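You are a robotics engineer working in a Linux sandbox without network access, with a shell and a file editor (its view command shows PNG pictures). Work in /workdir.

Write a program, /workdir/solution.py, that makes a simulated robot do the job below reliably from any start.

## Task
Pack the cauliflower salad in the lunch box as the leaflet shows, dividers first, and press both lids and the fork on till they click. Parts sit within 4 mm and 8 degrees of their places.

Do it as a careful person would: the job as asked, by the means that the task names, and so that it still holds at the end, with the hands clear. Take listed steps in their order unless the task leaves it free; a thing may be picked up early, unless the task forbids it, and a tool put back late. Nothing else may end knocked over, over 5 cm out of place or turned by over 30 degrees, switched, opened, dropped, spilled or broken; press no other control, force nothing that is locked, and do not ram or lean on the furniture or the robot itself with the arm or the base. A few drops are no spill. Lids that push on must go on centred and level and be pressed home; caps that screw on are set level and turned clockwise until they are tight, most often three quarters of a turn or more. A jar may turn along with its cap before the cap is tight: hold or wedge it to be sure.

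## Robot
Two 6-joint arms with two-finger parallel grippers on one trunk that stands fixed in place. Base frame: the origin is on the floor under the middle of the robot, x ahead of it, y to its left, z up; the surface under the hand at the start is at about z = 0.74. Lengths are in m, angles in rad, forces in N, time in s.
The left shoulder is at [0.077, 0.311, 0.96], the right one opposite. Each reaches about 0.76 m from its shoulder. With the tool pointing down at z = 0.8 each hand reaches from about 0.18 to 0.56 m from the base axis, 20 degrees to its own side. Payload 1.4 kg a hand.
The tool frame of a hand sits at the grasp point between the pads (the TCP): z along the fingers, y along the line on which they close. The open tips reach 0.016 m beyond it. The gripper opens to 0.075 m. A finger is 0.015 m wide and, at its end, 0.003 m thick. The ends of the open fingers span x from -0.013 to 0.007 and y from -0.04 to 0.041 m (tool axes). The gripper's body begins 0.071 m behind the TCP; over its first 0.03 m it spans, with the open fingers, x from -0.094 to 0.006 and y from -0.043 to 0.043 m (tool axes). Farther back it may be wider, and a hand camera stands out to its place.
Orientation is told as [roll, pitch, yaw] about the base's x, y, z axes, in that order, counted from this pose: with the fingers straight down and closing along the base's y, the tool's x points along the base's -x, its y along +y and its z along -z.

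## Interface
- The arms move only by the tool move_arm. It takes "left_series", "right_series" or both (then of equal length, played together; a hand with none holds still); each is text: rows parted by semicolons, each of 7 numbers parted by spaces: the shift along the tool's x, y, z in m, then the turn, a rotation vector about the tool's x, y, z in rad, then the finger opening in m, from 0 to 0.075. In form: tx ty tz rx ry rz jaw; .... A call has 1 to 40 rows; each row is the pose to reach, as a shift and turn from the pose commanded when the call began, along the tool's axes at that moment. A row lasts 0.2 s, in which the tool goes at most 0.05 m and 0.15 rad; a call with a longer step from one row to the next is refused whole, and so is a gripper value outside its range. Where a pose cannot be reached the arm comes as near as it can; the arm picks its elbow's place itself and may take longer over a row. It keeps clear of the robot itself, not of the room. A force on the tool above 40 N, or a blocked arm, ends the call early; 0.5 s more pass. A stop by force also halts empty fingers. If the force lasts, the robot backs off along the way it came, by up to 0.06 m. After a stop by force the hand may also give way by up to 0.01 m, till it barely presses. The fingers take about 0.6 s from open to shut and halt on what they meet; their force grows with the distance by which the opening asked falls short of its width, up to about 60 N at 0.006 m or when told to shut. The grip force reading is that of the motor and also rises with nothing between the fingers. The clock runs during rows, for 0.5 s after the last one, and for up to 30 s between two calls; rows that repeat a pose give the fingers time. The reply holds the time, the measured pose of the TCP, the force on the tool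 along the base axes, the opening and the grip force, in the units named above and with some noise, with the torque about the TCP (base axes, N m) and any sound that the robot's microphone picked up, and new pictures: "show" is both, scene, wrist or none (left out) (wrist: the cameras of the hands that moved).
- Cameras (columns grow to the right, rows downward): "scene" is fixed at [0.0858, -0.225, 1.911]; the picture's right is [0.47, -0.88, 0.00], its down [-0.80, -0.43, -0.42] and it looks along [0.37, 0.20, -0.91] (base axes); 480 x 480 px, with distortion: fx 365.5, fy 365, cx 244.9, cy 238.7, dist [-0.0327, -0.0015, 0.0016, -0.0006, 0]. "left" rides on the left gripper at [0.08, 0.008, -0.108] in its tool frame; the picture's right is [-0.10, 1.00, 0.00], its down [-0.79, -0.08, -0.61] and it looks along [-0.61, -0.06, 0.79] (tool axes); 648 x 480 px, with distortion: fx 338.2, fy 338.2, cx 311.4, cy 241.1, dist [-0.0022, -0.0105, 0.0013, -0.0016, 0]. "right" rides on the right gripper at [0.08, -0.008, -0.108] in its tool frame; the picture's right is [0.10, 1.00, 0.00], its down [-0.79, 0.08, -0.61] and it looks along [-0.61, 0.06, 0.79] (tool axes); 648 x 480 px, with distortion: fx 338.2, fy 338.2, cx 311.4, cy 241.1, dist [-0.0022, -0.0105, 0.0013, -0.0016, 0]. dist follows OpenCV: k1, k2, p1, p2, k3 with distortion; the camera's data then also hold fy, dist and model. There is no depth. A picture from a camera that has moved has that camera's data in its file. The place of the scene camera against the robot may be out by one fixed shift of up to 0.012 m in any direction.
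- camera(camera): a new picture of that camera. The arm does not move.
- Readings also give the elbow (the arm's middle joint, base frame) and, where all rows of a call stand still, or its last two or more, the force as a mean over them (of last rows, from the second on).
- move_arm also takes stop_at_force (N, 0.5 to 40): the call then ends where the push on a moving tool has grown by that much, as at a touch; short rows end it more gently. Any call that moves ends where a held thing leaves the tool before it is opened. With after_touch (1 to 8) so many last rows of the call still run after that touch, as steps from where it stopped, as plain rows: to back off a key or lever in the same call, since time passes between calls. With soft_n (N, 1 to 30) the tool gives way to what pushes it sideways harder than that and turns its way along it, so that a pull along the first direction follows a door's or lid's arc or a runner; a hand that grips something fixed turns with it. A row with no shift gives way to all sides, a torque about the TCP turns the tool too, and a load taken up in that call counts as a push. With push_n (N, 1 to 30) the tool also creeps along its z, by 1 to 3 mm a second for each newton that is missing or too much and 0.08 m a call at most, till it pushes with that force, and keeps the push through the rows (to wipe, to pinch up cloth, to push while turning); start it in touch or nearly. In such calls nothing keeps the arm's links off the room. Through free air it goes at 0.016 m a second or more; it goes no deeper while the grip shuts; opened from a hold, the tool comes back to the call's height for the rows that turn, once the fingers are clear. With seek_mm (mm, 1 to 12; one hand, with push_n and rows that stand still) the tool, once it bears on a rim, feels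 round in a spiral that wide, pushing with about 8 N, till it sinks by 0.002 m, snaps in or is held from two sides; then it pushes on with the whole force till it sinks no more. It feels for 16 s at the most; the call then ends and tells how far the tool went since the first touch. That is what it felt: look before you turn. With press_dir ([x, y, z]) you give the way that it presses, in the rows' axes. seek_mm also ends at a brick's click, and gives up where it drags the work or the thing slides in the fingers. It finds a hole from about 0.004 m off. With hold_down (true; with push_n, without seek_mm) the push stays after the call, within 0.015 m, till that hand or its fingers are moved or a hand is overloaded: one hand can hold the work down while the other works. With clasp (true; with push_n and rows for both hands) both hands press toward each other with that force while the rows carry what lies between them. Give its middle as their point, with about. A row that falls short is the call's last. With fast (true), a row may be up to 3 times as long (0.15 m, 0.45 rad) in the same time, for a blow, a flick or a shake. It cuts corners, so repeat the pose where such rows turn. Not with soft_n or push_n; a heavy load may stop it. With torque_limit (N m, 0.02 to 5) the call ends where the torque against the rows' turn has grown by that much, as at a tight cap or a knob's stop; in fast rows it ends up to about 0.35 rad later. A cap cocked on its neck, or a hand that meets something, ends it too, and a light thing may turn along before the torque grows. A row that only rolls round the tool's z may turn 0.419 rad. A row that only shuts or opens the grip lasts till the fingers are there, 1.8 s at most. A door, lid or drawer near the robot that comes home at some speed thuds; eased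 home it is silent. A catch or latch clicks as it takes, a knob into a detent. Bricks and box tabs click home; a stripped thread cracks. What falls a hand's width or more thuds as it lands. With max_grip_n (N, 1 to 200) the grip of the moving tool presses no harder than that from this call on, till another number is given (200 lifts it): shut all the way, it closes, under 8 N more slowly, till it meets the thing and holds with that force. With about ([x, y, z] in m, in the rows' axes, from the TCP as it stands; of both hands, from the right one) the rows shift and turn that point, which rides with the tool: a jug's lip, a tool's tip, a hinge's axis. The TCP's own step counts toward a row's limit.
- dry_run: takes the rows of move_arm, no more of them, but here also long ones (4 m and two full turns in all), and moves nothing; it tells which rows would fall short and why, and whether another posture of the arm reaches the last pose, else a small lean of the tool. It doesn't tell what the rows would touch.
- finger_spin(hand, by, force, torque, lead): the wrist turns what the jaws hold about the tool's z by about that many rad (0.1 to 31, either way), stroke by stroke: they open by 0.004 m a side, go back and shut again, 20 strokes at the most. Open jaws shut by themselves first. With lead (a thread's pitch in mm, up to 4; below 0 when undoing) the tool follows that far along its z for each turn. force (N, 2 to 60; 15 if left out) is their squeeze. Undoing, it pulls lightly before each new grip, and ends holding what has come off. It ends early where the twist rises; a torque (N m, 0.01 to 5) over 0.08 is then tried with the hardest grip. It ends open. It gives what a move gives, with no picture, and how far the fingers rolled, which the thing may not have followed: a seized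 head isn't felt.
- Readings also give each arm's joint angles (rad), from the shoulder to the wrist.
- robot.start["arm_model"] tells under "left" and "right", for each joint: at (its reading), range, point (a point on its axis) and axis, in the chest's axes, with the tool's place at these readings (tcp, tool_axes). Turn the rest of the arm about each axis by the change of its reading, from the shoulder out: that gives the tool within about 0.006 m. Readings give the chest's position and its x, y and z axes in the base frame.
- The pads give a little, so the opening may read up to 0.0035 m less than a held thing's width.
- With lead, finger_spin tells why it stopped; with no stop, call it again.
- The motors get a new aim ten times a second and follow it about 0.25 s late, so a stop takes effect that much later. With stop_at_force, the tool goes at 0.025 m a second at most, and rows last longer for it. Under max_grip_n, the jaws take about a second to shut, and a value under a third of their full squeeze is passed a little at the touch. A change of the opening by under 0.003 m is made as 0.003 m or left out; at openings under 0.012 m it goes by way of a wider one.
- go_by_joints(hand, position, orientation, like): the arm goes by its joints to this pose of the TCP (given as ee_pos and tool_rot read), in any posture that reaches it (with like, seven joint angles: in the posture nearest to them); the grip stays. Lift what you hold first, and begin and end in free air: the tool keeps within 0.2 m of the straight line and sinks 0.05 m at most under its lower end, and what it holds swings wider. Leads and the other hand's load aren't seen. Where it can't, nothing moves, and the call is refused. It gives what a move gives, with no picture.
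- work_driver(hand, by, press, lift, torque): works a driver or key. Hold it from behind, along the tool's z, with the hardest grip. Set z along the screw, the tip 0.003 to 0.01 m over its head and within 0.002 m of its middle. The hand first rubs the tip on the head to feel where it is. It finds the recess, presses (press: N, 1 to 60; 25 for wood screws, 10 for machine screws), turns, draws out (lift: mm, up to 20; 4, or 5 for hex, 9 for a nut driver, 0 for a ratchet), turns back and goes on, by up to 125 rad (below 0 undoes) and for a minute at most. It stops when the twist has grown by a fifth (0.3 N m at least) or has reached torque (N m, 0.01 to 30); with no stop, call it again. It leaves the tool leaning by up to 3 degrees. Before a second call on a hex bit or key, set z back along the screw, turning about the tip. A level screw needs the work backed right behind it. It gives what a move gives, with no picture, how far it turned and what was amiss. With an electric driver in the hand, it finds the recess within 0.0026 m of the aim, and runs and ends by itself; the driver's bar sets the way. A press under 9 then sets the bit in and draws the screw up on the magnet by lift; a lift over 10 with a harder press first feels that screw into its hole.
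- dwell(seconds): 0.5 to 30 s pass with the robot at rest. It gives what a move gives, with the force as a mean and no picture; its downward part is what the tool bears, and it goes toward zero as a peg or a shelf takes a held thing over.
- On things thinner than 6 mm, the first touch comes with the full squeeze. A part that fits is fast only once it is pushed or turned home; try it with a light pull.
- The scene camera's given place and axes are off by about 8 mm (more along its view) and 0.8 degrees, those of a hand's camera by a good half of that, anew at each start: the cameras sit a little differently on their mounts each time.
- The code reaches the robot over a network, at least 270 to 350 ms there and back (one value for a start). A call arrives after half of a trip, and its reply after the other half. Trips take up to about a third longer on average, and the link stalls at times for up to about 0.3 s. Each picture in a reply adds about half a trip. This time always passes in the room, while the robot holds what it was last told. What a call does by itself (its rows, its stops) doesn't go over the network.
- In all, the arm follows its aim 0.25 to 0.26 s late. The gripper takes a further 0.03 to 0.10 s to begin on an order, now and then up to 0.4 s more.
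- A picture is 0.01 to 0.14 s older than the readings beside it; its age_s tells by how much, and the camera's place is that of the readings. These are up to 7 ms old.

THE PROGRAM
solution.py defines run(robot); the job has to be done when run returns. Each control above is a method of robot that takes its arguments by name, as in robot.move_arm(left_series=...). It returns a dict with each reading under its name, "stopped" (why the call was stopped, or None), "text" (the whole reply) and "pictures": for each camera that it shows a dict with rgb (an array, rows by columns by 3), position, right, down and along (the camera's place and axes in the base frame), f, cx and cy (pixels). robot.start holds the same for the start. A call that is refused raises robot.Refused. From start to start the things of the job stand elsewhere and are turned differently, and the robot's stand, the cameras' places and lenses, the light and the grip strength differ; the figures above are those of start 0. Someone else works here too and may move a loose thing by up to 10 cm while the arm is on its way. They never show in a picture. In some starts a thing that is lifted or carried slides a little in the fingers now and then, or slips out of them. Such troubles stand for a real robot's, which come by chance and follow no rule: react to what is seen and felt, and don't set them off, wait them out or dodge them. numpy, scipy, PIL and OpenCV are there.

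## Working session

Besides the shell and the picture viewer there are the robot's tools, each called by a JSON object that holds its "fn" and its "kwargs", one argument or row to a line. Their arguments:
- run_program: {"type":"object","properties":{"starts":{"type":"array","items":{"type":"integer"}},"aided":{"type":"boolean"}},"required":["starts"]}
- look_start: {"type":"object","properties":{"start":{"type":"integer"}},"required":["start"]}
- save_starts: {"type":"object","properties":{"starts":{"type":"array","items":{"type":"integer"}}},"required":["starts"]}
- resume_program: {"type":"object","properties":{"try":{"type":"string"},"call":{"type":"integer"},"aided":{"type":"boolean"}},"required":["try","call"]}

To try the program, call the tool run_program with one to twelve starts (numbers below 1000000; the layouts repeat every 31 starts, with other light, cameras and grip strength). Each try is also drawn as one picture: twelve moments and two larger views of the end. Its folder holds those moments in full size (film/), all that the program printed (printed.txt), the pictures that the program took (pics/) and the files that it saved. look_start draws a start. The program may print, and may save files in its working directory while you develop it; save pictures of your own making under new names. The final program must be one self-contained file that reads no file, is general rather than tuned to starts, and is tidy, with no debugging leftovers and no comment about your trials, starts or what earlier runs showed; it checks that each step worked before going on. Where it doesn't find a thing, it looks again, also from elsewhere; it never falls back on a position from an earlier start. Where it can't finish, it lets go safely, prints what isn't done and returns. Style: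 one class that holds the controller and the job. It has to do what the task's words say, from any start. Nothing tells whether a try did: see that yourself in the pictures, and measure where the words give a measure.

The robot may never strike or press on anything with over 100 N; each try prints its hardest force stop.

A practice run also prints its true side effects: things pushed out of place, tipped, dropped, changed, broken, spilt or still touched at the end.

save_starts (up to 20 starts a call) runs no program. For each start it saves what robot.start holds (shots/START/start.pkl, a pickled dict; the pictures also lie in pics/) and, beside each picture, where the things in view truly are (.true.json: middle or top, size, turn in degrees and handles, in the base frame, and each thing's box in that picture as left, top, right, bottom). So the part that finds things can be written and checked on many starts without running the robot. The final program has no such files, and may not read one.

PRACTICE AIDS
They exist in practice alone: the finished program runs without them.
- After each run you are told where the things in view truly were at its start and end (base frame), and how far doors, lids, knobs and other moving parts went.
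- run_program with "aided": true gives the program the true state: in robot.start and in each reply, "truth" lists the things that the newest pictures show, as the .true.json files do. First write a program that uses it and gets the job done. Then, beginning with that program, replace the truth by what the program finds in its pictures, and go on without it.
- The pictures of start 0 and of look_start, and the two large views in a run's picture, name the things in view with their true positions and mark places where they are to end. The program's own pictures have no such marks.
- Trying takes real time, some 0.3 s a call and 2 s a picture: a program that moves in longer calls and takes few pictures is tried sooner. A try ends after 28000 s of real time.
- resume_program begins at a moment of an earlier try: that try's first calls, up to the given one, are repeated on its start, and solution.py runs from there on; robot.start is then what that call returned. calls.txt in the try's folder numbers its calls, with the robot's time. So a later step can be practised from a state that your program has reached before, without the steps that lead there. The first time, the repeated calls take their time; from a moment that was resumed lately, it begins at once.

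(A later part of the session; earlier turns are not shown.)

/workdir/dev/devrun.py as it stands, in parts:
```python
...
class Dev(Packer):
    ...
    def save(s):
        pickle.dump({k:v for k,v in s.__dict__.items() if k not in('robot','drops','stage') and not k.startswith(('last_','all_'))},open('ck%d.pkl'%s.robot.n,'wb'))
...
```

```bash
cd /workdir; ls runs/069_start6 | head -20; ls runs/069_start6/pics | head -60; cat dev/src/f_plan.py
```

```text
calls.txt
ck101.pkl
ck109.pkl
ck117.pkl
ck125.pkl
ck133.pkl
ck141.pkl
ck149.pkl
ck157.pkl
ck165.pkl
ck173.pkl
ck181.pkl
ck189.pkl
ck197.pkl
ck205.pkl
ck213.pkl
ck221.pkl
ck229.pkl
ck237.pkl
ck245.pkl
000_left.json
000_left.png
000_right.json
000_right.png
000_scene.json
000_scene.png
004_right.json
004_right.png
006_right.json
006_right.png
009_right.json
009_right.png
012_right.json
012_right.png
014_right.json
014_right.png
018_right.json
018_right.png
021_right.json
021_right.png
024_right.json
024_right.png
027_right.json
027_right.png
030_right.json
030_right.png
033_right.json
033_right.png
036_right.json
036_right.png
039_right.json
039_right.png
044_left.json
044_left.png
047_left.json
047_left.png
050_left.json
050_left.png
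052_left.json
052_left.png
055_left.json
055_left.png
058_left.json
058_left.png
060_left.json
060_left.png
063_left.json
063_left.png
066_left.json
066_left.png
069_left.json
069_left.png
071_left.json
071_left.png
074_left.json
074_left.png
076_left.json
076_left.png
079_left.json
079_left.png

    # ------------------------------------------------------------------------------ planning

    def seat(self, kind, index):
        """The pose that a thing is to have in the end. The pot's lid goes where the pot stands."""
        pose = self.box @ kind.places[index]
        if kind is POT_LID:
            pose[:2, 3] = apply(self.of_kind(POT)[0].pose, POT.height * UP[None])[0, :2]
        return pose

    def appraise(self, arm, tools, jaw, blocks):
        """What it costs to work at each tool pose with this opening; infinite where it cannot be done,
        and more where the work has failed before."""
        room = np.minimum(self.reach(arm, tools), self.reach(arm, raised(tools, HOVER)))
        cost, ok = np.full(room.shape, np.inf), (room > 0) & (np.abs(tools[..., 2, 1]) < 0.9)
        free = np.concatenate([self.clearance(arm, batch, hand_points(jaw), blocks, 0.007)
                               for batch in np.array_split(tools[ok], 1 + ok.sum() // 1000)])
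        slant = np.arccos(np.clip(-tools[ok][:, 2, 2], -1, 1))
        cost[ok] = (np.where(free > -0.001, ((0.007 - free) / 0.004) ** 2, np.inf) + ramp(room[ok], 0.2, 0)
                    + 1.5 * np.maximum(slant - 0.35, 0)
                    + 4 * ramp(slant, 0.55, 0.95) * self.in_box(tools[ok][:, :3, 3]))
        for tool in self.shunned:
            alike = ramp((tools[..., :3, :3] * tool[:3, :3]).sum((-1, -2)), 2.4, 2.9)
            cost += alike * (length(tools[..., :3, 3] - tool[:3, 3]) < 0.015)
        return cost

    def best_of(self, costs):
        """The arm and the choice that cost least, from a row of costs for each arm; no arm if nothing can be done."""
        side, best = np.unravel_index(np.argmin(costs), np.shape(costs))
        return self.arms[side] if np.isfinite(costs[side][best]) else None, best

    def cheapest(self, arm, thing, pose, grips, give=NO_SLACK, shove=NO_SLACK):
        """For each grip the least cost of having a thing at a pose, and the shove, turn and slack that
        give it. A steep slack is only for a thing that was taken lying at least as steep."""
        turns = frame(about(2, np.array(thing.kind.turns)))
        variants = (shove.poses[:, None, None] @ turns[:, None] @ give.poses).reshape(-1, 4, 4)
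        extra = (shove.cost[:, None] + np.tile(give.cost, len(turns))).reshape(-1, 1)
        extra = np.where(variants[:, 2, 2:3] < np.minimum(0.6, -grips[:, 2, 2] - 0.05), np.inf, extra)
        blocks = thickened(self.obstacles(thing), apply(pose, UP[None] * thing.kind.height / 2)[0])
        cost = self.appraise(arm, (pose @ variants)[:, None] @ grips, thing.kind.width + 0.004, blocks) + extra
        return cost.min(0), variants[cost.argmin(0)]

    def leeway(self, thing, index):
        """How the fingers may move a thing that is hard to get at as they take it: they roll the fork,
        and in the box they shove food toward its place."""
        boxed = self.in_box(middle_of(thing))
        if thing.kind is FORK:
            return either(NO_SLACK, FORK.slacks[0], 0.0 if boxed else 1.0)
        if index is None or not boxed:
            return NO_SLACK
        way = unit((self.seat(thing.kind, index)[:3, 3] - middle_of(thing)) * (1, 1, 0)) @ thing.pose[:3, :3]
        return Record(poses=frame(pos=np.outer(thing.kind.shoves, way)), cost=500 * np.array(thing.kind.shoves))

    def risk(self, thing, spots):
        """The risk, from 0 to 1, that a fallen thing goes over the table's front edge as it tumbles upright."""
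        return has_fallen(thing) * ramp(spots[..., 0, 3] - self.board[0, 3] - TABLE_LOW[0], 0.13, 0.03)

    def spots(self, thing, count=8):
        """Free and level places on the table for a thing: first those that both arms reach best, and
        last those that are risky or where the work has failed before."""
        low, high = self.board[:2, 3] + TABLE_LOW + 0.015, self.board[:2, 3] + TABLE_HIGH - 0.015
        yaws = np.arange(4) * np.pi / 2 if len(thing.kind.turns) <= 2 else [0]
        x, y, yaw = grid(np.arange(low[0], high[0], 0.02), np.arange(-0.4, 0.4, 0.02), yaws).T
        poses = frame(about(2, yaw), np.c_[x, y, 0 * x + TABLE + 0.01])
        points = apply(poses, thing.kind.edges * (1, 1, 0))
        height, step = self.ground(points)
        blocks = [block for block in self.obstacles(thing) if block.half[2] > BOARD.half[2] or block.half[0] < 0.1]
        blocks += [solid(self.box, BOX_SIZE), *self.reserved, *carried(self.board, thing.kind.decoys)]
        room = nearest(points, blocks, 0.05).min(1)
        usable = ((points[..., :2] > low) & (points[..., :2] < high)).all((1, 2)) & (room > 0.012)
        usable &= (np.ptp(height, axis=1) == 0) & (step.min(1) > 0.006)
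        poses[:, 2, 3] = height[:, 0]
        rank = np.max([length(poses[:, :3, 3] - shoulder) for shoulder in SHOULDER.values()], 0) - 2 * room
        rank += 0.3 * self.risk(thing, poses)
        for tool in self.shunned:
            rank += 0.1 * (length(poses[:, :2, 3] - tool[:2, 3]) < 0.045)
        chosen = []
        for i in np.nonzero(usable)[0][np.argsort(rank[usable])]:
            if all(np.hypot(x[i] - x[j], y[i] - y[j]) > 0.05 or yaw[i] != yaw[j] for j in chosen):
                chosen.append(i)
            if len(chosen) == count * len(yaws):
                break
        return poses[chosen]

    def grips(self, thing):
        """The ways to grip a thing as it lies. Food at the wall is taken as it comes, as if it stood upright.
        It leaves the hand only a narrow range of leans, and the fingertips may have to stop a little short."""
        kind = thing.kind
        if not self.at_wall(thing):
            return kind.fallen_holds if has_fallen(thing) and kind.fallen_holds else kind.holds
        thing.pose = level(*apply(thing.pose, 0.02 * UP[None])[0] - 0.02 * UP, yaw_of(self.board))
        lean, roll, short = grid(np.arange(0.76, 0.95, 0.02), (0, -0.1, -0.2), (0.002, 0.004, 0.006, 0.008)).T
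        poses = frame(about(0, roll) @ attitude(0, lean), 0.022 * UP) @ frame(pos=-PAD - np.outer(short, UP))
        return either(kind.holds, Record(poses=poses, cost=(short / 0.003) ** 2 - roll), 1.0)

    def plan(self, thing, index):
        """The cheapest first leg toward a place in the box: straight there, or to a spot on the table
        from which either hand takes the thing anew. It is always to a spot if no place is given, and
        for food at the wall, which may lie askew. None if there is no way."""
        kind, walled = thing.kind, self.at_wall(thing)
        askew, ways = walled or has_fallen(thing), self.grips(thing)
        grips, own = ways.poses, ways.cost
        takes = [self.cheapest(arm, thing, thing.pose, grips, shove=self.leeway(thing, index)) for arm in self.arms]
        leaves = [0 * own if index is None else
                  self.cheapest(arm, thing, self.seat(kind, index), grips, kind.slacks[index])[0] for arm in self.arms]

        def legs(spot, ends, rest):
            for arm, (take, turns), end in zip(self.arms, takes, ends):
                i = np.argmin(own + take + end)
                yield Record(arm=arm, hold=grips[i], turn=turns[i], spot=spot, askew=askew,
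                             cost=own[i] + take[i] + end[i] + rest)

        best = min(legs(None, leaves, np.inf if index is None or walled else 0), key=lambda leg: leg.cost)
        least = RELAY + min((own + take).min() for take, _ in takes) + min((own + leave).min() for leave in leaves)
        for spot in self.spots(thing) if kind is not DIVIDER else ():
            if best.cost > least + 0.1:
                there = [self.cheapest(arm, thing, spot, grips, kind.table_slack)[0] for arm in self.arms]
                rest = min((own + self.cheapest(arm, thing, spot, grips)[0] + leave).min()
                           for arm, leave in zip(self.arms, leaves)) + RELAY + 3 * self.risk(thing, spot)
                best = min(best, *legs(spot, there, rest), key=lambda leg: leg.cost)
        return best if np.isfinite(best.cost) else None

    def opening(self, thing, tool, width):
        """The opening that leaves the fingers as clear of the thing as of all that they open toward."""
        jaws = np.minimum(width + np.arange(0.004, 0.025, 0.001), OPEN)
        blocks = thickened(self.obstacles(thing), tool[:3, 3])
        points = apply(tool, np.array([hand_points(jaw) for jaw in jaws]))
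        gaps = np.minimum(points[..., 2] - TABLE, nearest(points, blocks, 0.05))
        nearing = gaps < gaps[0] - 0.04 * (jaws - jaws[0])[:, None]
        return jaws[np.argmax(np.minimum((jaws - width) / 2, np.where(nearing, gaps, np.inf).min(1)))]

    # ------------------------------------------------------------------------------ taking and leaving

    def line_up(self, arm, goal, entry, lever):
        """Sinks to the entry height over a pose of the tool, a little aside if that is clearer of the
        rims on the way. Tells whether it got there."""
        asides = frame(pos=grid(*[np.linspace(-0.004, 0.004, 5)] * 2, [0]))
        ways = asides[:, None] @ self.above(arm, goal, np.linspace(entry, max(entry, 0.04), 5))
        room = self.clearance(arm, ways, self.bulk(arm), thickened(self.obstacles(arm.held), goal[:3, 3]), 0.008)
        aside = asides[np.argmin(((0.008 - room) ** 2).sum(1) + 0.5 * length(asides[:, :3, 3]) ** 2)]
        for height in [height for height in (0.058, 0.035) if height > entry + 0.005] + [entry]:
            stage = aside @ self.above(arm, goal, height)
            self.creep(arm, stage, lever)
        if self.held_up(arm, stage) and self.creep(arm, stage, lever) and self.held_up(arm, stage):
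            return False
        self.settle(arm, self.above(arm, goal, entry), lever)
        return True

    def lower(self, arm, goal, heights, lever):
        """Sinks through these heights over a pose unless it is held up. Tells how far above the pose the tool ends."""
        for stage in self.above(arm, goal, heights):
            self.creep(arm, stage, lever, free=False)
            if length(offset(self.tool(arm), stage)[:3]) > 0.0025:
                self.creep(arm, stage, lever, free=False)
            if self.tool(arm)[2, 3] > stage[2, 3] + 0.006:
                break
        return self.tool(arm)[2, 3] - goal[2, 3]

    def pick(self, thing, leg):
        """Takes a thing up as planned. Tells whether it is in the hand."""
        arm, kind = leg.arm, thing.kind
        planned = thing.pose @ leg.turn @ leg.hold
        if not self.travel(arm, self.above(arm, planned, HOVER)):
            return False
        view = self.look(arm)
        if self.in_box(middle_of(thing)):
            self.follow_box(view)
        thing.sure = self.confirm(thing, [view])
        goal = thing.pose @ leg.turn @ leg.hold
        if not thing.sure or length(offset(goal, planned)[:3]) > 0.012 or self.reach(arm, goal) < -0.015:
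            return False
        jaw = self.opening(thing, goal, kind.width)
        self.set_jaw(arm, jaw)
        down = self.line_up(arm, goal, 0.02, 0.04) and self.lower(arm, goal, (0.01, 0), 0.04) < 0.005
        if down:
            self.set_jaw(arm, 0, max_grip_n=kind.squeeze)
        narrower = 0.02 if self.at_wall(thing) else 0.01 if kind is FLORET else 0.006
        if not down or not -narrower < arm.width - kind.width < 0.006:
            self.set_jaw(arm, jaw)
            self.rise(arm)
            thing.sure = False
            return False
        # The fingers centre the thing between them and turn it square to them.
        meant, thing.pose = inverse(leg.hold), thing.pose @ leg.turn
        miss = offset(inverse(self.tool(arm)) @ thing.pose, meant) * (1, 0, 1, 0, 1, 0)
        arm.held, arm.grip = thing, inverse(moved(meant, miss))
        foot = thing.pose[:3, 3]
        if kind is DIVIDER and not self.in_box(foot) and foot[2] > self.ground(foot)[0] + 0.002:
            self.room = self.room + carried(thing.pose, [RACK])
        self.rise(arm)
        return arm.held is not None

    def check_grip(self, arm, view):
        """Corrects where the held thing sits in the fingers. If it has swung round between them,
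        that counts as a slip."""
        thing, tool, best = arm.held, self.tool(arm), None
        for slide, swing in [(0, 0), *thing.kind.slips]:
            guess = tool @ frame(about(1, swing), PAD + (slide, 0, 0)) @ frame(pos=-PAD) @ inverse(arm.grip)
            spread = [0.003, 0.0007, 0.003, 0.005, 0.03, 0.005]
            found = fit([view], guess, thing.kind.held_parts, spread, (20, 12, 6, 4), axes=tool[:3, :3])
            found.score = found.share * float(ramp(found.seen, 0.1, 0.3)) - 0.15 * bool(swing) - 4 * abs(slide)
            best = found if best is None or found.score > best.score else best
        self.last_grip = best
        if best.score > 0.25:
            arm.slipped |= length(offset(best.pose @ arm.grip, tool)[3:]) > 0.15
            arm.grip = inverse(best.pose) @ tool
        thing.pose = tool @ inverse(arm.grip)

    def put(self, arm, spot, index):
        """Sets the held thing down on a spot, or else at its place. Tells whether it did."""
        thing, kind, doubt = arm.held, arm.held.kind, True
        for _ in range(4):
            target, give = (self.seat(kind, index), kind.slacks[index]) if spot is None else (spot, kind.table_slack)
            cost, (variant,) = self.cheapest(arm, thing, target, arm.grip[None], give)
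            planned = target @ variant @ arm.grip
            there = np.isfinite(cost[0]) and self.travel(arm, raised(planned, HOVER))
            if not np.isfinite(cost[0]) or not arm.held:
                return False
            if not there:
                self.shunned.append(planned)
                continue
            view = self.look(arm)
            self.check_grip(arm, view)
            if spot is None:
                if not self.follow_box(view) and doubt:
                    doubt = False
                    self.recover_box(self.other(arm))
                    if not arm.held:
                        return False
                    continue
                target = self.seat(kind, index)
            if length(offset(target @ variant @ arm.grip, planned) * (1, 1, 1, 0.1, 0.1, 0.1)) < 0.012:
                return self.set_down(arm, target, variant, index if spot is None else None)
        return False

    def waiting_pose(self, arm, goal):
        """Where the tool waits over a goal: for a divider, on the shoulder's arc through the gate."""
        if arm.held.kind is not DIVIDER:
            return raised(goal, arm.held.kind.descent[0])
        q = self.joints(arm, raised(goal, GATE))
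        if np.isfinite(q).all():
            q[1] += np.clip(self.tool(arm)[2, 3] - goal[2, 3] - GATE, 0.01, 0.022) / jacobian(arm.side, q)[2, 1]
        return true_tool(arm.side, arm.errors, q if np.isfinite(q).all() else arm.q)

    def aim_over(self, arm, index, variant, lever, recheck):
        """Lines the held thing up over its place by sight."""
        thing, kind = arm.held, arm.held.kind
        for _ in range(3):
            view = self.look(arm)
            if recheck:
                self.check_grip(arm, view)
            seen, wanted = self.follow_box(view), self.waiting_pose(arm, self.seat(kind, index) @ variant @ arm.grip)
            miss = length((apply(thing.pose, kind.edges) - apply(wanted @ inverse(arm.grip), kind.edges))[:, :2]).mean()
            if miss < 0.001 or not self.settle(arm, wanted, lever) or not seen or arm.slipped:
                break

    def slot_in(self, arm, goal, heights, lever):
        """Like lower, for a divider. Joints that start off together stick and slip unevenly, so the
        shoulder alone takes it through the gate."""
        self.swing(arm, goal[2, 3] + GATE - 0.013 - self.tool(arm)[2, 3])
        short = self.tool(arm)[2, 3] - goal[2, 3]
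        return short if short > GATE - 0.004 else self.lower(arm, goal, heights, lever)

    def set_down(self, arm, target, variant, index):
        """Lowers the held thing and lets it go. If it is held up over its place, it is lifted and offered anew."""
        thing, kind = arm.held, arm.held.kind
        lever = length(apply(inverse(arm.grip), kind.edges)).max()
        nudges, slotted = kind.nudges if index is not None else [(0, 0)], kind is DIVIDER and index is not None
        for tries, nudge in enumerate(nudges):
            pose = shift(*nudge, 0 if index is None else kind.rest) @ variant
            goal = target @ pose @ arm.grip
            if tries:
                tool = self.tool(arm)
                self.creep(arm, raised(tool, goal[2, 3] + kind.descent[0] + 0.003 - tool[2, 3]), lever, free=False)
            elif not self.line_up(arm, goal, kind.descent[0], lever):
                break
            if not arm.slipped and index is not None:
                self.aim_over(arm, index, pose, lever, tries > 0 or slotted)
                target = self.seat(kind, index)
                goal = target @ pose @ arm.grip
            short = 1 if arm.slipped else (self.slot_in if slotted else self.lower)(arm, goal, kind.descent[1:], lever)
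            if index is not None and not self.clicked and short < 0.011 and (short > 0.003 or kind.free):
                self.settle(arm, goal, lever, free=False)
                short = self.tool(arm)[2, 3] - goal[2, 3]
            home = short < (0.003 if kind.press and tries < len(nudges) - 1 else 0.005)
            if kind is FORK and index is not None:      # it would roll over on the lip of its clip
                home &= abs((self.tool(arm) - goal)[:3, 3] @ target[:3, 1]) < 0.002
            if home and kind is POT_LID and index is not None and not arm.slipped and not self.clicked:
                self.check_grip(arm, self.look(arm))
                home = length((self.tool(arm) - goal)[:2, 3]) < 0.005
            if arm.slipped:
                break
            if home or self.clicked:
                self.release(arm)
                thing.pose = target @ level(0, 0, 0, yaw_of(variant))
                return True
            if slotted and tries and short < GATE - 0.012:      # it is askew in the fingers, and jams
                break
        self.shunned.append(goal)
        self.rise(arm, max(target[2, 3] + HOVER - thing.pose[2, 3], 0.03) if arm.held else HOVER)
        return False

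    def release(self, arm):
        """Opens the fingers, wider if the thing is tilted and needs room to right itself, and lifts them."""
        thing, tool, arm.held = arm.held, self.tool(arm), None
        width = max(arm.width + 0.001, thing.kind.width - 0.001)
        swing = 1.5 * thing.kind.height * abs(thing.pose[:2, 2] @ tool[:2, 1])
        self.set_jaw(arm, self.opening(thing, tool, width + swing))
        if arm.width < arm.jaw - 0.001:     # the fingers are wedged between walls, and would lift the box
            self.set_jaw(arm, (width + arm.width) / 2)
        self.rise(arm, plumb=abs(tool[2, 1]) < 0.3)

    def straighten(self, arm):
        """Sets the held divider square in the fingers: they hold it lightly and stand it on the table.
        As one end may hang low, it goes there high above all else."""
        thing, lever = arm.held, 0.1
        self.rise(arm, 0.04)
        for spot in self.spots(thing, 20) if arm.held else ():
            cost, (variant,) = self.cheapest(arm, thing, spot, arm.grip[None])
            goal, down = spot @ variant @ arm.grip, False
            if np.isfinite(cost[0]) and self.travel(arm, raised(goal, HOVER + 0.04), 0.045):
                down = self.lower(arm, goal, (0.07, 0.04, 0.02, 0), lever) < 0.035 and arm.held
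                if down:
                    self.set_jaw(arm, 0, max_grip_n=4)
                    self.settle(arm, raised(goal, -0.003), lever, free=False)
                    self.set_jaw(arm, 0, max_grip_n=DIVIDER.squeeze)
                    arm.grip = inverse(level(*thing.pose[:2, 3], spot[2, 3], yaw_of(thing.pose))) @ self.tool(arm)
                self.rise(arm, HOVER + 0.02)
            if down or not arm.held:
                return

    def set_aside(self, arm):
        """Leaves the held thing on a free spot of the table."""
        thing = arm.held
        for spot in self.spots(thing, 20):
            if not arm.held or self.put(arm, spot, None):
                break
        thing.sure = False

    def let_go(self, arm):
        """Frees the hand: on a free spot if there is one, else on whatever is below it."""
        self.set_aside(arm)
        if arm.held:
            start = self.tool(arm)
            path = line(start, raised(start, TABLE - arm.held.pose[2, 3]), step=0.005)
            self.drive(arm, path[np.logical_and.accumulate(self.reach(arm, path) > -0.02)], stop_at_force=12)
        if arm.held:
            self.release(arm)

    def side_strokes(self, thing, index):
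        """Paths on which the backs of the shut fingers push a thing toward its place, and their cost."""
        way, gap = PUSHES[:, :3, 1], (self.seat(thing.kind, index) - thing.pose)[:3, 3] * (1, 1, 0)
        along = way @ gap
        side, miss = np.sign(along), length(gap - along[:, None] * way)
        stops = np.array([-0.004 * side, 0.4 * along, along, -0.001 * side]) - side * (thing.kind.width / 2 + 0.005)
        return frame(pos=top_of(thing) + stops[..., None] * way) @ PUSHES, np.where(miss < 0.0025, 1000 * miss, np.inf)

    def top_strokes(self, thing, index):
        """Paths on which a fingertip on top of a thing draws it into the open, or toward its place if it
        could not be taken there either, and their cost. One that may roll is touched behind its top."""
        ways = ring(0.028, 0)[::5] @ self.box[:3, :3].T
        room = nearest(middle_of(thing) + ways, self.obstacles(thing), 0.05)
        way, rolls, pose = ways[room.argmax()], thing.kind is FLORET or has_fallen(thing), thing.pose
        thing.pose = frame(pos=0.7 * way) @ pose
        helps = room.max() > 0.015 and (rolls or self.plan(thing, index))
        thing.pose = pose
        if not helps:
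            gap = (self.seat(thing.kind, index) - pose)[:3, 3] * (1, 1, 0)
            way = gap + 0.006 * unit(gap)       # the soft arm loses that much of a stroke
        touches = top_of(thing) + np.outer((-0.007,) if rolls else (0, 0.01, -0.01), unit(way))
        paths = frame(pos=np.array([touches, touches + (1 + 0.25 * rolls) * way]))[:, :, None] @ PUSHES
        cost = 2 * (1 - np.abs(PUSHES[:, :3, 1] @ unit(way))) + 100 * length(touches - touches[0])[:, None]
        return paths.reshape(2, -1, 4, 4), np.inf if rolls and not helps else cost.ravel()

    def slide(self, thing, index, strokes):
        """Slides a thing over the box's floor on the best of these strokes. Tells whether there was one."""
        paths, extra = strokes(thing, index)
        blocks = thickened(self.obstacles(thing), middle_of(thing))
        arm, best = self.best_of([2 * self.appraise(arm, paths, 0, blocks).max(0) + extra for arm in self.arms])
        if not arm or not self.travel(arm, raised(paths[0, best], HOVER)):
            return False
        self.set_jaw(arm, 0)
        view = self.look(arm)
        if self.follow_box(view) and self.confirm(thing, [view]):
            start, *stops = strokes(thing, index)[0][:, best]
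            if self.line_up(arm, start, 0.02, 0.04) and self.lower(arm, start, (0.01, 0), 0.04) < 0.018:
                for stop in stops:
                    self.creep(arm, stop, 0.04, free=False)
                thing.pose = frame(pos=(self.tool(arm) - start)[:3, 3] * (1, 1, 0)) @ thing.pose
            self.rise(arm)
        thing.sure, thing.tries = False, thing.tries + 1
        return True

    def pull_box(self, way):
        """Draws the empty box so far toward the robot by the inside of its near wall. Tells how far it came."""
        jaw, hooks = 0.05, frame(attitude(0, LEANS[6:]), (-0.05, 0, 0.04))
        arm, best = self.best_of([self.appraise(arm, self.box @ hooks, jaw, self.obstacles()) for arm in self.arms])
        if not arm or not self.travel(arm, raised(self.box @ hooks[best], HOVER)):
            return 0.0
        self.set_jaw(arm, jaw)
        if not self.follow_box(self.look(arm)):
            self.recover_box(arm)
            return 0.0
        before, start = self.box, self.box @ hooks[best]
        if self.line_up(arm, start, 0.02, 0.04) and self.lower(arm, start, (0,), 0.04) < 0.005:
            self.move_box(before @ shift(x=-way))
            self.drive(arm, line(start, self.box @ shift(x=-0.018) @ hooks[best], step=0.005))
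        self.rise(arm)
        self.recover_box(arm)
        return max(before[0, 3] - self.box[0, 3], 0.0)

    def press(self, thing):
        """Presses on a thing with the fingertips, harder and harder, till it clicks."""
        jaw, point = thing.kind.press
        heading, lean = grid((0, np.pi) if jaw else ROUND, np.arange(-0.2, 0.92, 0.05)).T
        tips = np.c_[np.where(lean > 0, 0.007, -0.005), 0 * lean, 0.016 + 0 * lean]
        holds = frame(attitude(heading, lean), point) @ frame(pos=-tips)
        costs = []
        for arm in self.arms:
            tools = thing.pose @ holds
            room = np.minimum(self.reach(arm, tools), self.reach(arm, raised(tools, HOVER)))
            free = self.clearance(arm, tools, hand_points(jaw), self.obstacles(thing), 0.01)
            cost = ramp(room, 0.4, 0) + np.abs(lean - 0.1) - 50 * free
            costs.append(np.where((room > 0.05) & (free > 0), cost, np.inf))
        arm, best = self.best_of(costs)
        if not arm or not self.travel(arm, raised(thing.pose @ holds[best], HOVER)):
            return
        self.set_jaw(arm, jaw)
        view = self.look(arm)
        self.follow_box(view)
        if not self.confirm(thing, [view], 0.03) or self.misplacement(thing, thing.place) > 1.2:
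            return
        goal = raised(level(*thing.pose[:3, 3], yaw_of(thing.pose)) @ holds[best], -0.002)
        self.line_up(arm, goal, 0.012, 0.03)
        self.lower(arm, goal, (0,), 0.03)
        tip = apply(forward(arm.side, arm.q), tips[best][None])[0]
        rest, per_newton = arm.aim, -jacobian(arm.side, arm.q, tip)[2] / JOINT_STIFFNESS
        for force in range(4, 40, 3):
            stopped = self.play(arm, [rest + force * per_newton] * 3, jaw)
            self.last_force = force
            if stopped or self.clicked or arm.force[2] > 33:
                break
        if not stopped:
            self.play(arm, [rest + force * per_newton / 2, rest, rest], jaw)
        self.rise(arm)
```

```bash
cd /workdir; cat dev/src/g_job.py; cat dev/src/e_find.py
```

```text
    # ------------------------------------------------------------------------------ the job

    def misplacement(self, thing, index):
        """How far a thing is from a place, as a share of the 4 mm and 8 degrees that are allowed.
        A divider is judged by its ends, which have to be between the ribs."""
        kind = thing.kind
        gap = inverse(self.seat(kind, index)) @ thing.pose
        turns = np.abs((yaw_of(gap) - np.array(kind.turns) + np.pi) % (2 * np.pi) - np.pi)
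        turn = 0 if len(turns) > 2 else turns.min()
        x, y, z = apply(gap, UP[None] * kind.height / 2)[0]
        away = abs(y) + turn * PLATE_BODY.half[0] if kind is DIVIDER else np.hypot(x, y)
        return max(away / 0.004, (z - kind.height / 2) / 0.005, np.hypot(tilt_of(gap), turn) / np.radians(8))

    def next_move(self, kind):
        """The thing to be packed next and the number of its place. What lies amiss in the box comes
        first, and places at the walls come before those in the middle."""
        own = self.of_kind(kind)
        free = [i for i in range(len(kind.places)) if i not in [thing.place for thing in own]]
        loose = [thing for thing in own if thing.place is None]
        moves = [(thing, i) for thing in loose if self.in_box(middle_of(thing)) for i in free]
        if moves:
            return min(moves, key=lambda move: (kind.places[move[1]][0, 3] == 0,
                                                length(self.seat(kind, move[1])[:3, 3] - middle_of(move[0]))))
        return min(loose, key=lambda thing: thing.tries + length(middle_of(thing) - self.box[:3, 3])), free[0]

    def advance(self, thing, index):
        """Brings a thing one step nearer to its place: by a push if that is enough, else in the fingers."""
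        kind, boxed, self.clicked = thing.kind, self.in_box(middle_of(thing)), False
        amiss = self.misplacement(thing, index)
        if not kind.press and amiss < self.allowance(thing):
            thing.place, thing.fast = index, kind is DIVIDER
            return
        leg = self.plan(thing, index)
        pushable = kind is CUCUMBER and boxed and tilt_of(thing.pose) < 0.06
        if pushable and (not leg or amiss < 4 and thing.tries < 8) and self.slide(thing, index, self.side_strokes):
            return
        if leg:
            self.carry(thing, index, leg)
        elif kind.press and amiss < 1.2:
            self.fasten(thing, index)
        elif kind.free and amiss < 0.9:     # within the tolerance, and there is no sure way to do better
            thing.place, thing.tries = index, max(thing.tries, 5)
        else:
            if boxed and kind.free:
                self.free_up(thing, index)
            thing.sure, thing.tries = False, thing.tries + 1

    def free_up(self, thing, index):
        """Helps the fingers to get at a thing in the box. A neighbour is taken out again, or the thing
        is drawn into the open, which may tip an upright floret and is a last resort for that."""
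        if thing.kind is CUCUMBER and thing.tries % 10 < 8 and self.slide(thing, index, self.top_strokes):
            return
        others = [other for other in self.of_kind(thing.kind) if other is not thing and self.in_box(middle_of(other))]
        for other in sorted(others, key=lambda other: length(middle_of(other) - middle_of(thing))):
            leg = length(middle_of(other) - middle_of(thing)) < 0.08 and self.plan(other, None)
            if leg:
                other.place = None
                self.carry(other, None, leg)
                return
        if has_fallen(thing) or thing.tries > 4:
            self.slide(thing, index, self.top_strokes)

    def deliver(self, arm, spot, index):
        """Tries more than one way of setting the held thing down. Tells whether one worked."""
        kind, grip = arm.held.kind, arm.grip
        for tries in range(1 if spot is not None else 7 if kind is DIVIDER else 2):
            if tries and kind is DIVIDER:
                self.follow_box(self.look(arm))
                arm.grip = grip
                self.straighten(arm)
            if arm.held and self.put(arm, spot, index):
                return True
            if not arm.held:
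                break
        return False

    def carry(self, thing, index, leg):
        """Carries a thing along one leg, and checks how it has come to rest."""
        kind, boxed = thing.kind, self.in_box(middle_of(thing))
        meant = thing.pose @ leg.turn @ leg.hold
        picked = self.pick(thing, leg)
        thing.tries += bool(boxed or not picked)
        if not picked:
            self.shunned.append(meant)
            return
        arm = leg.arm
        if not self.deliver(arm, leg.spot, index):
            thing.tries += 1
            if arm.held:
                self.let_go(arm)
        elif leg.spot is not None:
            thing.sure = not leg.askew and self.confirm(thing, [self.look(arm)])
        elif kind.press:
            self.fasten(thing, index)
        else:
            view, thing.place = self.look(arm), index
            if not (self.follow_box(view) and self.confirm(thing, [view]) and self.misplacement(thing, index) < 0.6):
                self.inspect([thing])
            if kind is DIVIDER and thing.place is not None:
                thing.fast, thing.pose = True, self.seat(kind, index)

    def fasten(self, thing, index):
        """Presses home a thing that lies on its place, unless it has clicked already."""
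        thing.place = index
        if not self.clicked and (thing.kind is not FORK or self.inspect([thing])):
            self.press(thing)
        if self.clicked:
            thing.fast, thing.sure, thing.pose = True, True, self.seat(thing.kind, index)
        else:
            thing.place, thing.sure = None, False

    @staticmethod
    def allowance(thing):
        """The misplacement that passes. It leaves room for errors of measurement, less after each try."""
        return min(0.72 + 0.04 * thing.tries, 1.0)

    def inspect(self, things):
        """Measures packed things from three sides; those that are amiss count as loose again."""
        views = self.look_around(np.mean([middle_of(thing) for thing in things], 0))
        for thing in things:
            thing.sure = self.confirm(thing, views, 0.03)
            if thing.sure and thing.kind in (FLORET, FORK):     # one that has fallen over looks much the same
                pose = self.examine(thing.kind, thing.pose, views, self.screens(thing)).pose
                if tilt_of(pose) > (0.5 if thing.kind is FLORET else min(0.3 + 0.1 * thing.tries, 0.8)):
                    thing.pose = pose
            if not thing.sure or self.misplacement(thing, thing.place) > self.allowance(thing):
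                thing.place = None
        return all(thing.place is not None for thing in things)

    def pack(self, kind):
        for _ in range(10 * len(kind.places) + 10):
            own = self.of_kind(kind)
            doubtful = [thing for thing in self.things
                        if not thing.sure and (thing.kind is kind or self.in_box(middle_of(thing)))]
            if self.missing(kind) and all(thing.place is not None for thing in own):
                self.survey()
                if self.missing(kind):
                    raise RuntimeError(f"a {kind.name} was not found")
            elif doubtful:
                self.study(doubtful[0])
            elif any(thing.place is None for thing in own):
                self.advance(*self.next_move(kind))
            elif not kind.free or self.inspect(own):
                return
        raise RuntimeError(f"a {kind.name} is not in its place")

    def bring_box_near(self):
        """Draws the box nearer if it stands at the end of the arms' reach, but not so far that it is out
        of its place. What lies in the way is set aside first."""
        allowed = 0.04
        for _ in range(8):
            way = min(self.box[0, 3] - FARTHEST_BOX, allowed)
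            if way < 0.01:
                break
            self.reserved = [solid(self.box @ shift(x=-way), BOX_SIZE)]
            hindering = [thing for thing in self.things
                         if distance(apply(thing.pose, thing.kind.edges), *self.reserved).min() < 0.007]
            if not hindering:
                allowed -= self.pull_box(way)
            elif leg := hindering[0].sure and self.plan(hindering[0], None):
                self.carry(hindering[0], None, leg)
            else:
                self.study(hindering[0])
        self.reserved = []

    def prepare(self):
        self.locate_box()
        for arm in (self.right, self.left):
            self.calibrate(arm)
        self.sightings = []
        self.survey()
        self.bring_box_near()

    def review(self):
        """Measures the loose food once more before the lid shuts it in, and repacks what has shifted."""
        for kind in (FLORET, CUCUMBER):
            for thing in self.of_kind(kind):
                thing.tries = max(thing.tries, 2)
            self.pack(kind)

    def work(self):
        try:
            self.prepare()
            for kind in STEPS:
                if kind is BOX_LID:
                    self.review()
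                self.pack(kind)
        except (RuntimeError, ValueError, IndexError, cv2.error, self.robot.Refused) as trouble:
            print("Stopped:", trouble)
        for arm in self.arms:
            if arm.held:
                self.let_go(arm)
            self.park(arm)
        undone = [kind.name for kind in STEPS
                  if sum(thing.place is not None for thing in self.of_kind(kind)) < len(kind.places)]
        print("Not done: " + ", ".join(undone) if undone else "The lunch box is packed and shut, with the fork on it.")

    # ------------------------------------------------------------------------------ finding the things

    def find_board(self, views):
        """Finds the cutting board, and by it the table's edges, the leaflet and the wall."""
        x, y = self.box[:2, 3]
        for guess in patches(views, BOARD_FACE, (x - 0.02, y + 0.24), (x + 0.15, y + 0.45), 2):
            found = fit(views, guess, [BOARD_TOP], [0.02, 0.02, 0.002, 0.003, 0.003, 0.02], (40, 25, 12, 6, 4))
            if found.share > 0.5:
                self.board = level(*found.pose[:2, 3], TABLE, yaw_of(found.pose))
                self.room = ROBOT_BODY + carried(self.board, [BOARD, LEAFLET, WALL])
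                return True
        return False

    def ground(self, points):
        """The height of what is under points, and their distance from the step at the board's edge."""
        step = distance(points * (1, 1, 0), solid(shift(z=-1 - TABLE) @ self.board, (*2 * BOARD.half[:2], 2)))
        return TABLE + np.where(step < 0, 2 * BOARD.half[2], BOX_FLOOR * self.in_box(points)), np.abs(step)

    def in_box(self, points, margin=0.0):
        return (np.abs((points - self.box[:3, 3]) @ self.box[:3, :2]) < np.array(BOX_SIZE[:2]) / 2 + margin).all(-1)

    def at_wall(self, thing):
        return thing.kind.free and distance(middle_of(thing), *carried(self.board, [WALL])) < 0.045

    def covered(self):
        """Whether the lid lies loose on the box and hides it."""
        return any(not lid.fast and self.in_box(lid.pose[:3, 3], 0.05) and not any(lid is arm.held for arm in self.arms)
                   for lid in self.of_kind(BOX_LID))

    @staticmethod
    def match(kind, guess, views, spread, widths, screens, spots=None):
        """Fits a thing to the views and scores the fit by its outline and by the colours of so many
        spots, or leniently by the first."""
        found = fit(views[:4], guess, kind.parts, spread, widths, screens)
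        if kind is POT_LID:
            sides = sorted(found.pose @ rolled(kind.height, 0, np.pi), key=tilt_of)
            found.pose = sides[1] if hollow(views[:4], sides[0]) else sides[0]
        fills = [filling(views, found.pose, area, screens, not spots) for area in kind.inside[:spots or 1]]
        found.fills = fills
        found.score = found.share * float(ramp(found.seen, 0.1, 0.3)) * np.prod(fills)
        found.sure = found.score > 0.5 and min(fills) > 0.85 and tilt_of(found.pose) < 0.06
        return found

    def examine(self, kind, guess, views, screens, lift=0.0):
        """Fits a thing near a rough pose, in each of the ways in which it may lie there, on the ground or
        on something that lifts it."""
        middle = apply(guess, UP[None] * kind.height / 2)[0]
        views = sorted([view for view in views if in_view(view, middle + UP * kind.height / 2)],
                       key=lambda view: length(view.pose[:3, 3] - middle))
        floor, step = self.ground(middle)
        upright = level(*middle[:2], guess[2, 3] if lift else floor + (0.005 if kind is DIVIDER else 0), yaw_of(guess))
        firm, loose = (0.002, 0.003, 1.0), (0.005, 0.15, 0.94)      # spread in height and tilt, and credit
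        tries = [(upright @ level(0, 0, 0, turn), *(loose if lift else firm))
                 for turn in ((0, np.pi) if kind is FORK else (0,))]
        if tilt_of(guess) > 0.06 or guess[2, 3] > upright[2, 3] + 0.004:
            tries.append((guess, *loose))
        at_edge = len(kind.turns) > 2 and step < 0.03
        if at_edge:
            outward = np.round(np.arctan2(*(middle - self.board[:3, 3])[1::-1]) / (np.pi / 2)) * np.pi / 2
            tries += [(level(*middle[:2], 2 * (TABLE + BOARD.half[2]) - floor), *firm),
                      (level(*middle[:2], TABLE + 0.006, outward) @ frame(about(1, 0.25)), 0.005, 0.2, 0.94)]
        spots = 1 if kind is CUCUMBER and self.in_box(middle) else len(kind.inside)     # its skin is too dark there
        finds = []

        def attempt(pose, rise, tilt, credit):
            spread = [0.01, 0.01, rise, tilt, tilt, max(1e-3 if len(kind.turns) > 2 else 0.1, tilt * (tilt > 0.1))]
            widths = (40, 25, 16, 10, 7, 6) if kind is BOX_LID and credit < 1 else (16, 10, 7, 6)
            found = self.match(kind, pose, views, spread, widths, screens, spots)
            support = self.ground(apply(found.pose, ring(0.008, 0)))[0].max()
            found.score *= 0.6 if at_edge and credit == 1 and abs(found.pose[2, 3] - support) > 0.005 else credit
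            finds.append(found)
            return found.score > 0.88

        if not any(attempt(*each) for each in tries):
            best = max(finds, key=lambda found: found.score).pose @ shift(z=kind.height / 2)
            for fall in kind.falls:
                pose = level(*best[:3, 3], yaw_of(best)) @ shift(z=-kind.height / 2) @ fall
                if attempt(pose, 0.003 + lift / 10, 0.15, 0.9) or max(found.score for found in finds) < 0.1:
                    break
        self.last_finds = finds
        return max(finds, key=lambda found: found.score)

    def detect(self, views, middle, extent, least):
        """Adds the missing things that the views show around a point. By the box they may lie on top of something."""
        low = np.maximum(middle[:2] - extent, self.board[:2, 3] + TABLE_LOW)
        high = np.minimum(middle[:2] + extent, self.board[:2, 3] + TABLE_HIGH)
        self.admit(self.candidates(views, low, high, 0.0), least)
        low, high = np.maximum(low, self.box[:2, 3] - (0.13, 0.17)), np.minimum(high, self.box[:2, 3] + (0.13, 0.17))
        finds = [found for lift in (0.016, 0.032, 0.048, 0.064) for found in self.candidates(views, low, high, lift)]
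        self.admit(finds, max(least, 0.45))

    def candidates(self, views, low, high, lift):
        """Fits of the missing kinds of things within these bounds. Those that have misled before count less."""
        screens, finds = self.screens(), []
        for kind in filter(self.missing, STEPS) if (high - low > 0.01).all() else ():
            count, first = len(kind.places), len(finds)
            for rank, guess in enumerate(patches(views, kind.face, low, high, 3 * count + 7, lift)):
                if rank >= count + 5 and (lift or sum(found.score > 0.5 for found in finds[first:]) >= count):
                    break
                if all(distance(guess[:3, 3] + 0.02 * UP, decoy) > 0.01 for decoy in carried(self.board, kind.decoys)):
                    found = self.examine(kind, guess, views, screens, lift)
                    found.kind = kind
                    found.score *= 0.6 ** sum(other is kind and length(place - found.pose[:3, 3]) < 0.03
                                              for other, place in self.refuted)
                    finds.append(found)
        self.all_finds = finds
        return finds

    def admit(self, finds, least):
        """Takes the best of the fits for things, unless they lie within something else. Against the white
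        wall a fit is never sure."""
        for found in sorted(finds, key=lambda found: (found.kind is not BOX_LID, -found.score)):
            kind, foot = found.kind, found.pose[:3, 3]
            thing = Record(kind=kind, pose=found.pose, sure=found.sure, place=None, fast=False, doubted=False, tries=0)
            clash = (any(length(middle_of(thing) - middle_of(other)) < 0.025 for other in self.things)
                     or kind is DIVIDER and nearest(foot[None], self.solids(None, "bodies"), 0.01)[0] < 0
                     or kind is BOX_LID and self.in_box(foot, 0.06) and foot[2] < TABLE + 0.015)
            if found.score > least and not clash and self.missing(kind):
                thing.sure &= not self.at_wall(thing)
                self.things.append(thing)

    def of_kind(self, kind):
        return [thing for thing in self.things if thing.kind is kind]

    def missing(self, kind):
        return len(kind.places) - len(self.of_kind(kind))

    def survey(self):
        """Looks over the whole table, from other sides too as long as something is missing."""
        kept = [thing for thing in self.things if thing.place is not None]
        for turn, lean, ahead in ((0, 0.1, 0), (0.6, 0.25, 0.04), (-0.6, 0.0, -0.03)):
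            views = []
            for arm, targets in ((self.left, ((-0.12, 0.1), (0.1, 0.2), (0.1, 0.44), (-0.1, 0.48), (-0.1, 0.27))),
                                 (self.right, ((0.06, -0.35), (-0.11, -0.3), (-0.13, -0.05), (0.02, -0.03)))):
                for x, y in targets:
                    views.append(self.look_at(arm, self.box[:3, 3] + (x + ahead, y, 0), 0.28, lean, turn))
            views = [view for view in views if view]
            if self.board is not None or self.find_board(views):
                self.things = kept
                self.detect(views, self.box[:3, 3], 1.0, 0.3)
                if not any(self.missing(kind) for kind in STEPS):
                    return
                kept = [thing for thing in self.things if thing.sure or thing.place is not None]
        if self.board is None:
            raise RuntimeError("the cutting board was not found")

    def follow_box(self, view):
        """Takes the box to be where this view shows it, with all that is in it. Tells whether it is shown."""
        if self.covered():
            return False
        guess = level(*self.box[:2, 3], TABLE, yaw_of(self.box))
        lid = next((thing for thing in self.of_kind(BOX_LID) if thing.fast), None)
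        if view.arm.held and view.arm.held.kind is BOX_LID:
            view = cleared(view)
        slots = [FILLED_SLOTS[thing.place] for thing in self.of_kind(DIVIDER) if thing.fast]
        found = fit([view], guess, SHUT_BOX if lid else [BOX_SHELL] + BOX_RINGS + slots,
                    [0.002, 0.002, 0.0008, 0.003, 0.003, 0.01], (14, 8, 4, 3), self.solids(lid, "screens"))
        self.last_box = found
        if found.share < 0.4 or found.visible < 24:
            return False
        self.move_box(found.pose)
        return True

    def move_box(self, pose):
        for thing in self.things:
            if self.in_box(middle_of(thing)) and not any(thing is arm.held for arm in self.arms):
                thing.pose = pose @ inverse(self.box) @ thing.pose
        self.box = pose

    def recover_box(self, arm):
        """Finds the box anew from farther off."""
        for turn, lean in ((0, 0.1), (0.5, 0.3), (-0.5, 0.0)):
            view = self.look_at(arm, self.box[:3, 3], 0.3, lean, turn)
            found = view and not self.follow_box(view) and self.find_box(view)
            if found:
                self.move_box(level(*found.pose[:2, 3], TABLE, yaw_of(found.pose)))
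            if view and self.follow_box(view):
                return
        raise RuntimeError("the lunch box was lost from sight")

    def confirm(self, thing, views, tilt=0.003):
        """Corrects the pose of a thing by views that should show it. Tells whether they do."""
        tilt = max(tilt, 0.05 * (tilt_of(thing.pose) > 0.06))
        spread = [0.006, 0.006, 0.0015 + 0.01 * tilt, tilt, tilt, 1e-3 if len(thing.kind.turns) > 2 else 0.05]
        found = self.match(thing.kind, thing.pose, views, spread, (20, 12, 6, 4), self.screens(thing))
        self.last_confirm = found
        if found.score > 0.25:
            thing.pose = found.pose
        return found.score > 0.25

    def look_around(self, point):
        """Close views of a place from three sides. In the box they are steep, and lined up on the box."""
        arm = min(self.arms, key=lambda arm: length(point - SHOULDER[arm.side]))
        boxed, views = self.in_box(point) and not self.covered(), []
        for turn, lean in ((-0.7, 0.1), (0.0, -0.1), (0.7, 0.1)) if boxed else ((-0.9, 0.6), (0.0, 0.1), (0.9, 0.6)):
            view = self.look_at(arm, point, 0.21, lean, turn)
            if view and (not boxed or self.follow_box(view)):
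                view.box = self.box
                views.append(view)
        for view in views:
            view.pose = self.box @ inverse(view.box) @ view.pose
        if boxed and not views:
            self.recover_box(arm)
        return views

    def study(self, thing):
        """Looks closely at a thing that was not seen well. If it is not plainly there, a better fit is
        sought around it, and if it is gone, over the whole table."""
        middle = middle_of(thing)
        views = self.look_around(middle)
        found = self.examine(thing.kind, thing.pose, views, self.screens(thing))
        self.things = [other for other in self.things if other is not thing]
        if found.score < 0.3 and thing.doubted:
            self.refuted.append((thing.kind, thing.pose[:3, 3]))
        if found.score < 0.7:
            self.detect(views, middle, 0.11, max(0.5, found.score + 0.1))
        if self.missing(thing.kind) and found.score > 0.3:
            thing.pose, thing.sure = found.pose, True
            self.things.append(thing)
            return
        if self.missing(thing.kind):
            self.survey()
        for other in self.of_kind(thing.kind):
            away = length(middle_of(other) - middle)
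            if away < 0.06 and other.place is None:
                other.tries = max(other.tries, thing.tries)
            if away < 0.01:
                other.sure = other.doubted = True
```

```bash
cd /workdir; ls runs/069_start6/pics | grep png | sed -n 28,45p; ls runs/069_start29/pics | grep png | sed -n 26,36p; cat > dev/e_m.py <<'E'
import sys
from PIL import Image
fs=sys.argv[1:]
ims=[Image.open(f).convert('RGB') for f in fs]
w=3 if len(ims)>4 else 2
W=Image.new('RGB',(648*w,480*((len(ims)+w-1)//w)))
for i,im in enumerate(ims): W.paste(im,(648*(i%w),480*(i//w)))
W.save('/workdir/dev/a.png')
E
cat runs/069_start25/dev.txt | cut -c1-200 | head -70
```

```text
074_left.png
076_left.png
079_left.png
081_left.png
083_left.png
086_left.png
089_right.png
092_right.png
094_right.png
096_right.png
100_left.png
102_left.png
104_left.png
107_left.png
126_left.png
128_left.png
130_left.png
133_left.png
068_left.png
070_left.png
073_left.png
075_left.png
078_left.png
080_left.png
082_left.png
085_left.png
088_right.png
091_right.png
093_right.png
52 SURVEY
71   missing [] unsure ['floret', 'floret']
71 STUDY floret [0.678 0.245]
78   studied [0.64, 0.45, 0.55, 0.72, 0.48, 0.21, 0.24, 0.42, 0.34, 0.25, 0.33] e[-3.7, 1.6, 0.3] t68/63
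78 PICK floret [0.68  0.247] left cost7.9 [0.33 0.1 ]
81   confirm floret 1 sc0.76 seen1.00 d [0.8, -0.2, 0.0] e[0.2, 1.6, -1.7] t0/63
89   down [0.6, -0.4, 0.9] [0.3, -0.3, 0.2] att [0.0, 48.0, -0.0] F [-7.0, 1.0, 2.0]
90 *** DROP w 37.0
94   PICK FAILED w 0.2
94 STUDY floret [0.676 0.258]
100   admit [('floret', 0.68), ('floret', 0.31)] []
100   studied [0.22, 0.05, 0.26, 0.31, 0.19, 0.3, 0.22, 0.23, 0.25, 0.16, 0.31] e[-4.4, 2.6, -0.4] t66/64
100 PICK floret [0.678 0.26 ] left cost9.6 [0.33 0.1 ]
102   confirm floret 1 sc0.79 seen1.00 d [2.0, -0.4, 0.2] e[0.7, 2.3, -2.2] t0/64
111   down [-0.6, -0.2, 0.8] [0.2, 0.5, 0.0] att [0.0, 47.0, -0.0] F [-6.0, 1.0, 3.0]
112 *** DROP w 37.2
116   PICK FAILED w 1.0
116 STUDY floret [0.672 0.248]
122   admit [('floret', 0.6), ('floret', 0.42)] []
122   studied [0.13, 0.03, 0.12, 0.14, 0.14, 0.07, 0.1, 0.13, 0.06] e[0.0, 1.5, -2.0] t73/105
122 PICK floret [0.685 0.253] left cost11.7 [0.33 0.1 ]
124   confirm floret 1 sc0.62 seen1.00 d [0.4, 1.0, 0.1] e[3.7, 2.5, -4.3] t0/105
135   down [1.1, -0.5, 1.6] [0.7, -0.4, 0.1] att [0.0, 49.0, 0.0] F [-7.0, 0.0, 3.0]
136 *** DROP w 35.9
140   PICK FAILED w 0.0
140 STUDY floret [0.68  0.262]
146   admit [('floret', 0.61), ('floret', 0.36)] []
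146   studied [0.23, 0.01, 0.03, 0.31, 0.27, 0.11, 0.32, 0.27, 0.16, 0.36, 0.32] e[-0.6, 0.5, -2.1] t63/100
146 PICK floret [0.675 0.263] left cost9.5 [0.33 0.1 ]
148   confirm floret 1 sc0.50 seen1.00 d [-0.1, 0.1, 0.0] e[-0.7, 3.6, -4.0] t0/100
158   down [0.2, -0.2, -1.1] [-0.0, 0.6, 0.2] att [0.0, 45.0, -0.0] F [-5.0, 1.0, 2.0]
162   grip sc0.42 seen0.63 w 35.1 d [-0.5, 0.0, -0.5] [0.0, -0.0, -0.0] e[-1.9, 1.7, -2.2] t0/100
167   down [-1.4, 0.7, 1.0] [0.2, 0.5, 0.9] att [45.0, 44.0, 0.0] F [0.0, 1.0, 4.0]
169 STUDY floret [0.327 0.1  ]
176   admit [('floret', 0.56)] []
176   admit [] []
176   studied [0.03, 0.03] e[1.3, -1.5, -0.9] t61/105
176 PICK floret [0.34 0.09] left cost3.5 direct
178   confirm floret 1 sc0.56 seen1.00 d [2.0, -1.6, 0.1] e[3.3, -3.2, -0.7] t61/105
188   down [-0.9, 0.6, 0.1] [0.7, -0.1, 0.6] att [74.0, -17.0, -27.0] F [-2.0, 1.0, 4.0]
193   grip sc0.31 seen0.77 w 36.1 d [0.0, -0.0, -0.0] [-0.0, -0.0, 0.0] e[-1.3, 1.7, -2.6] t0/81
202   down [-0.3, 0.5, 1.0] [0.2, -0.6, 0.3] att [-66.0, 16.0, 26.0] F [-5.0, 3.0, 2.0]
203   let go est[-0.1, -0.2, 2.3] t0 F [-4.0, 2.0, 2.0]
206   confirm floret 1 sc0.50 seen0.85 d [-0.2, 1.5, -0.1] est[-0.3, 1.5, -0.1] t0 TRUE[-0.5, 4.8, -1.7] t66
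Not done: divider, floret, cucumber chunk, corn cup, dressing pot, dressing pot lid, lunch box lid, fork
207 END 465 103
```

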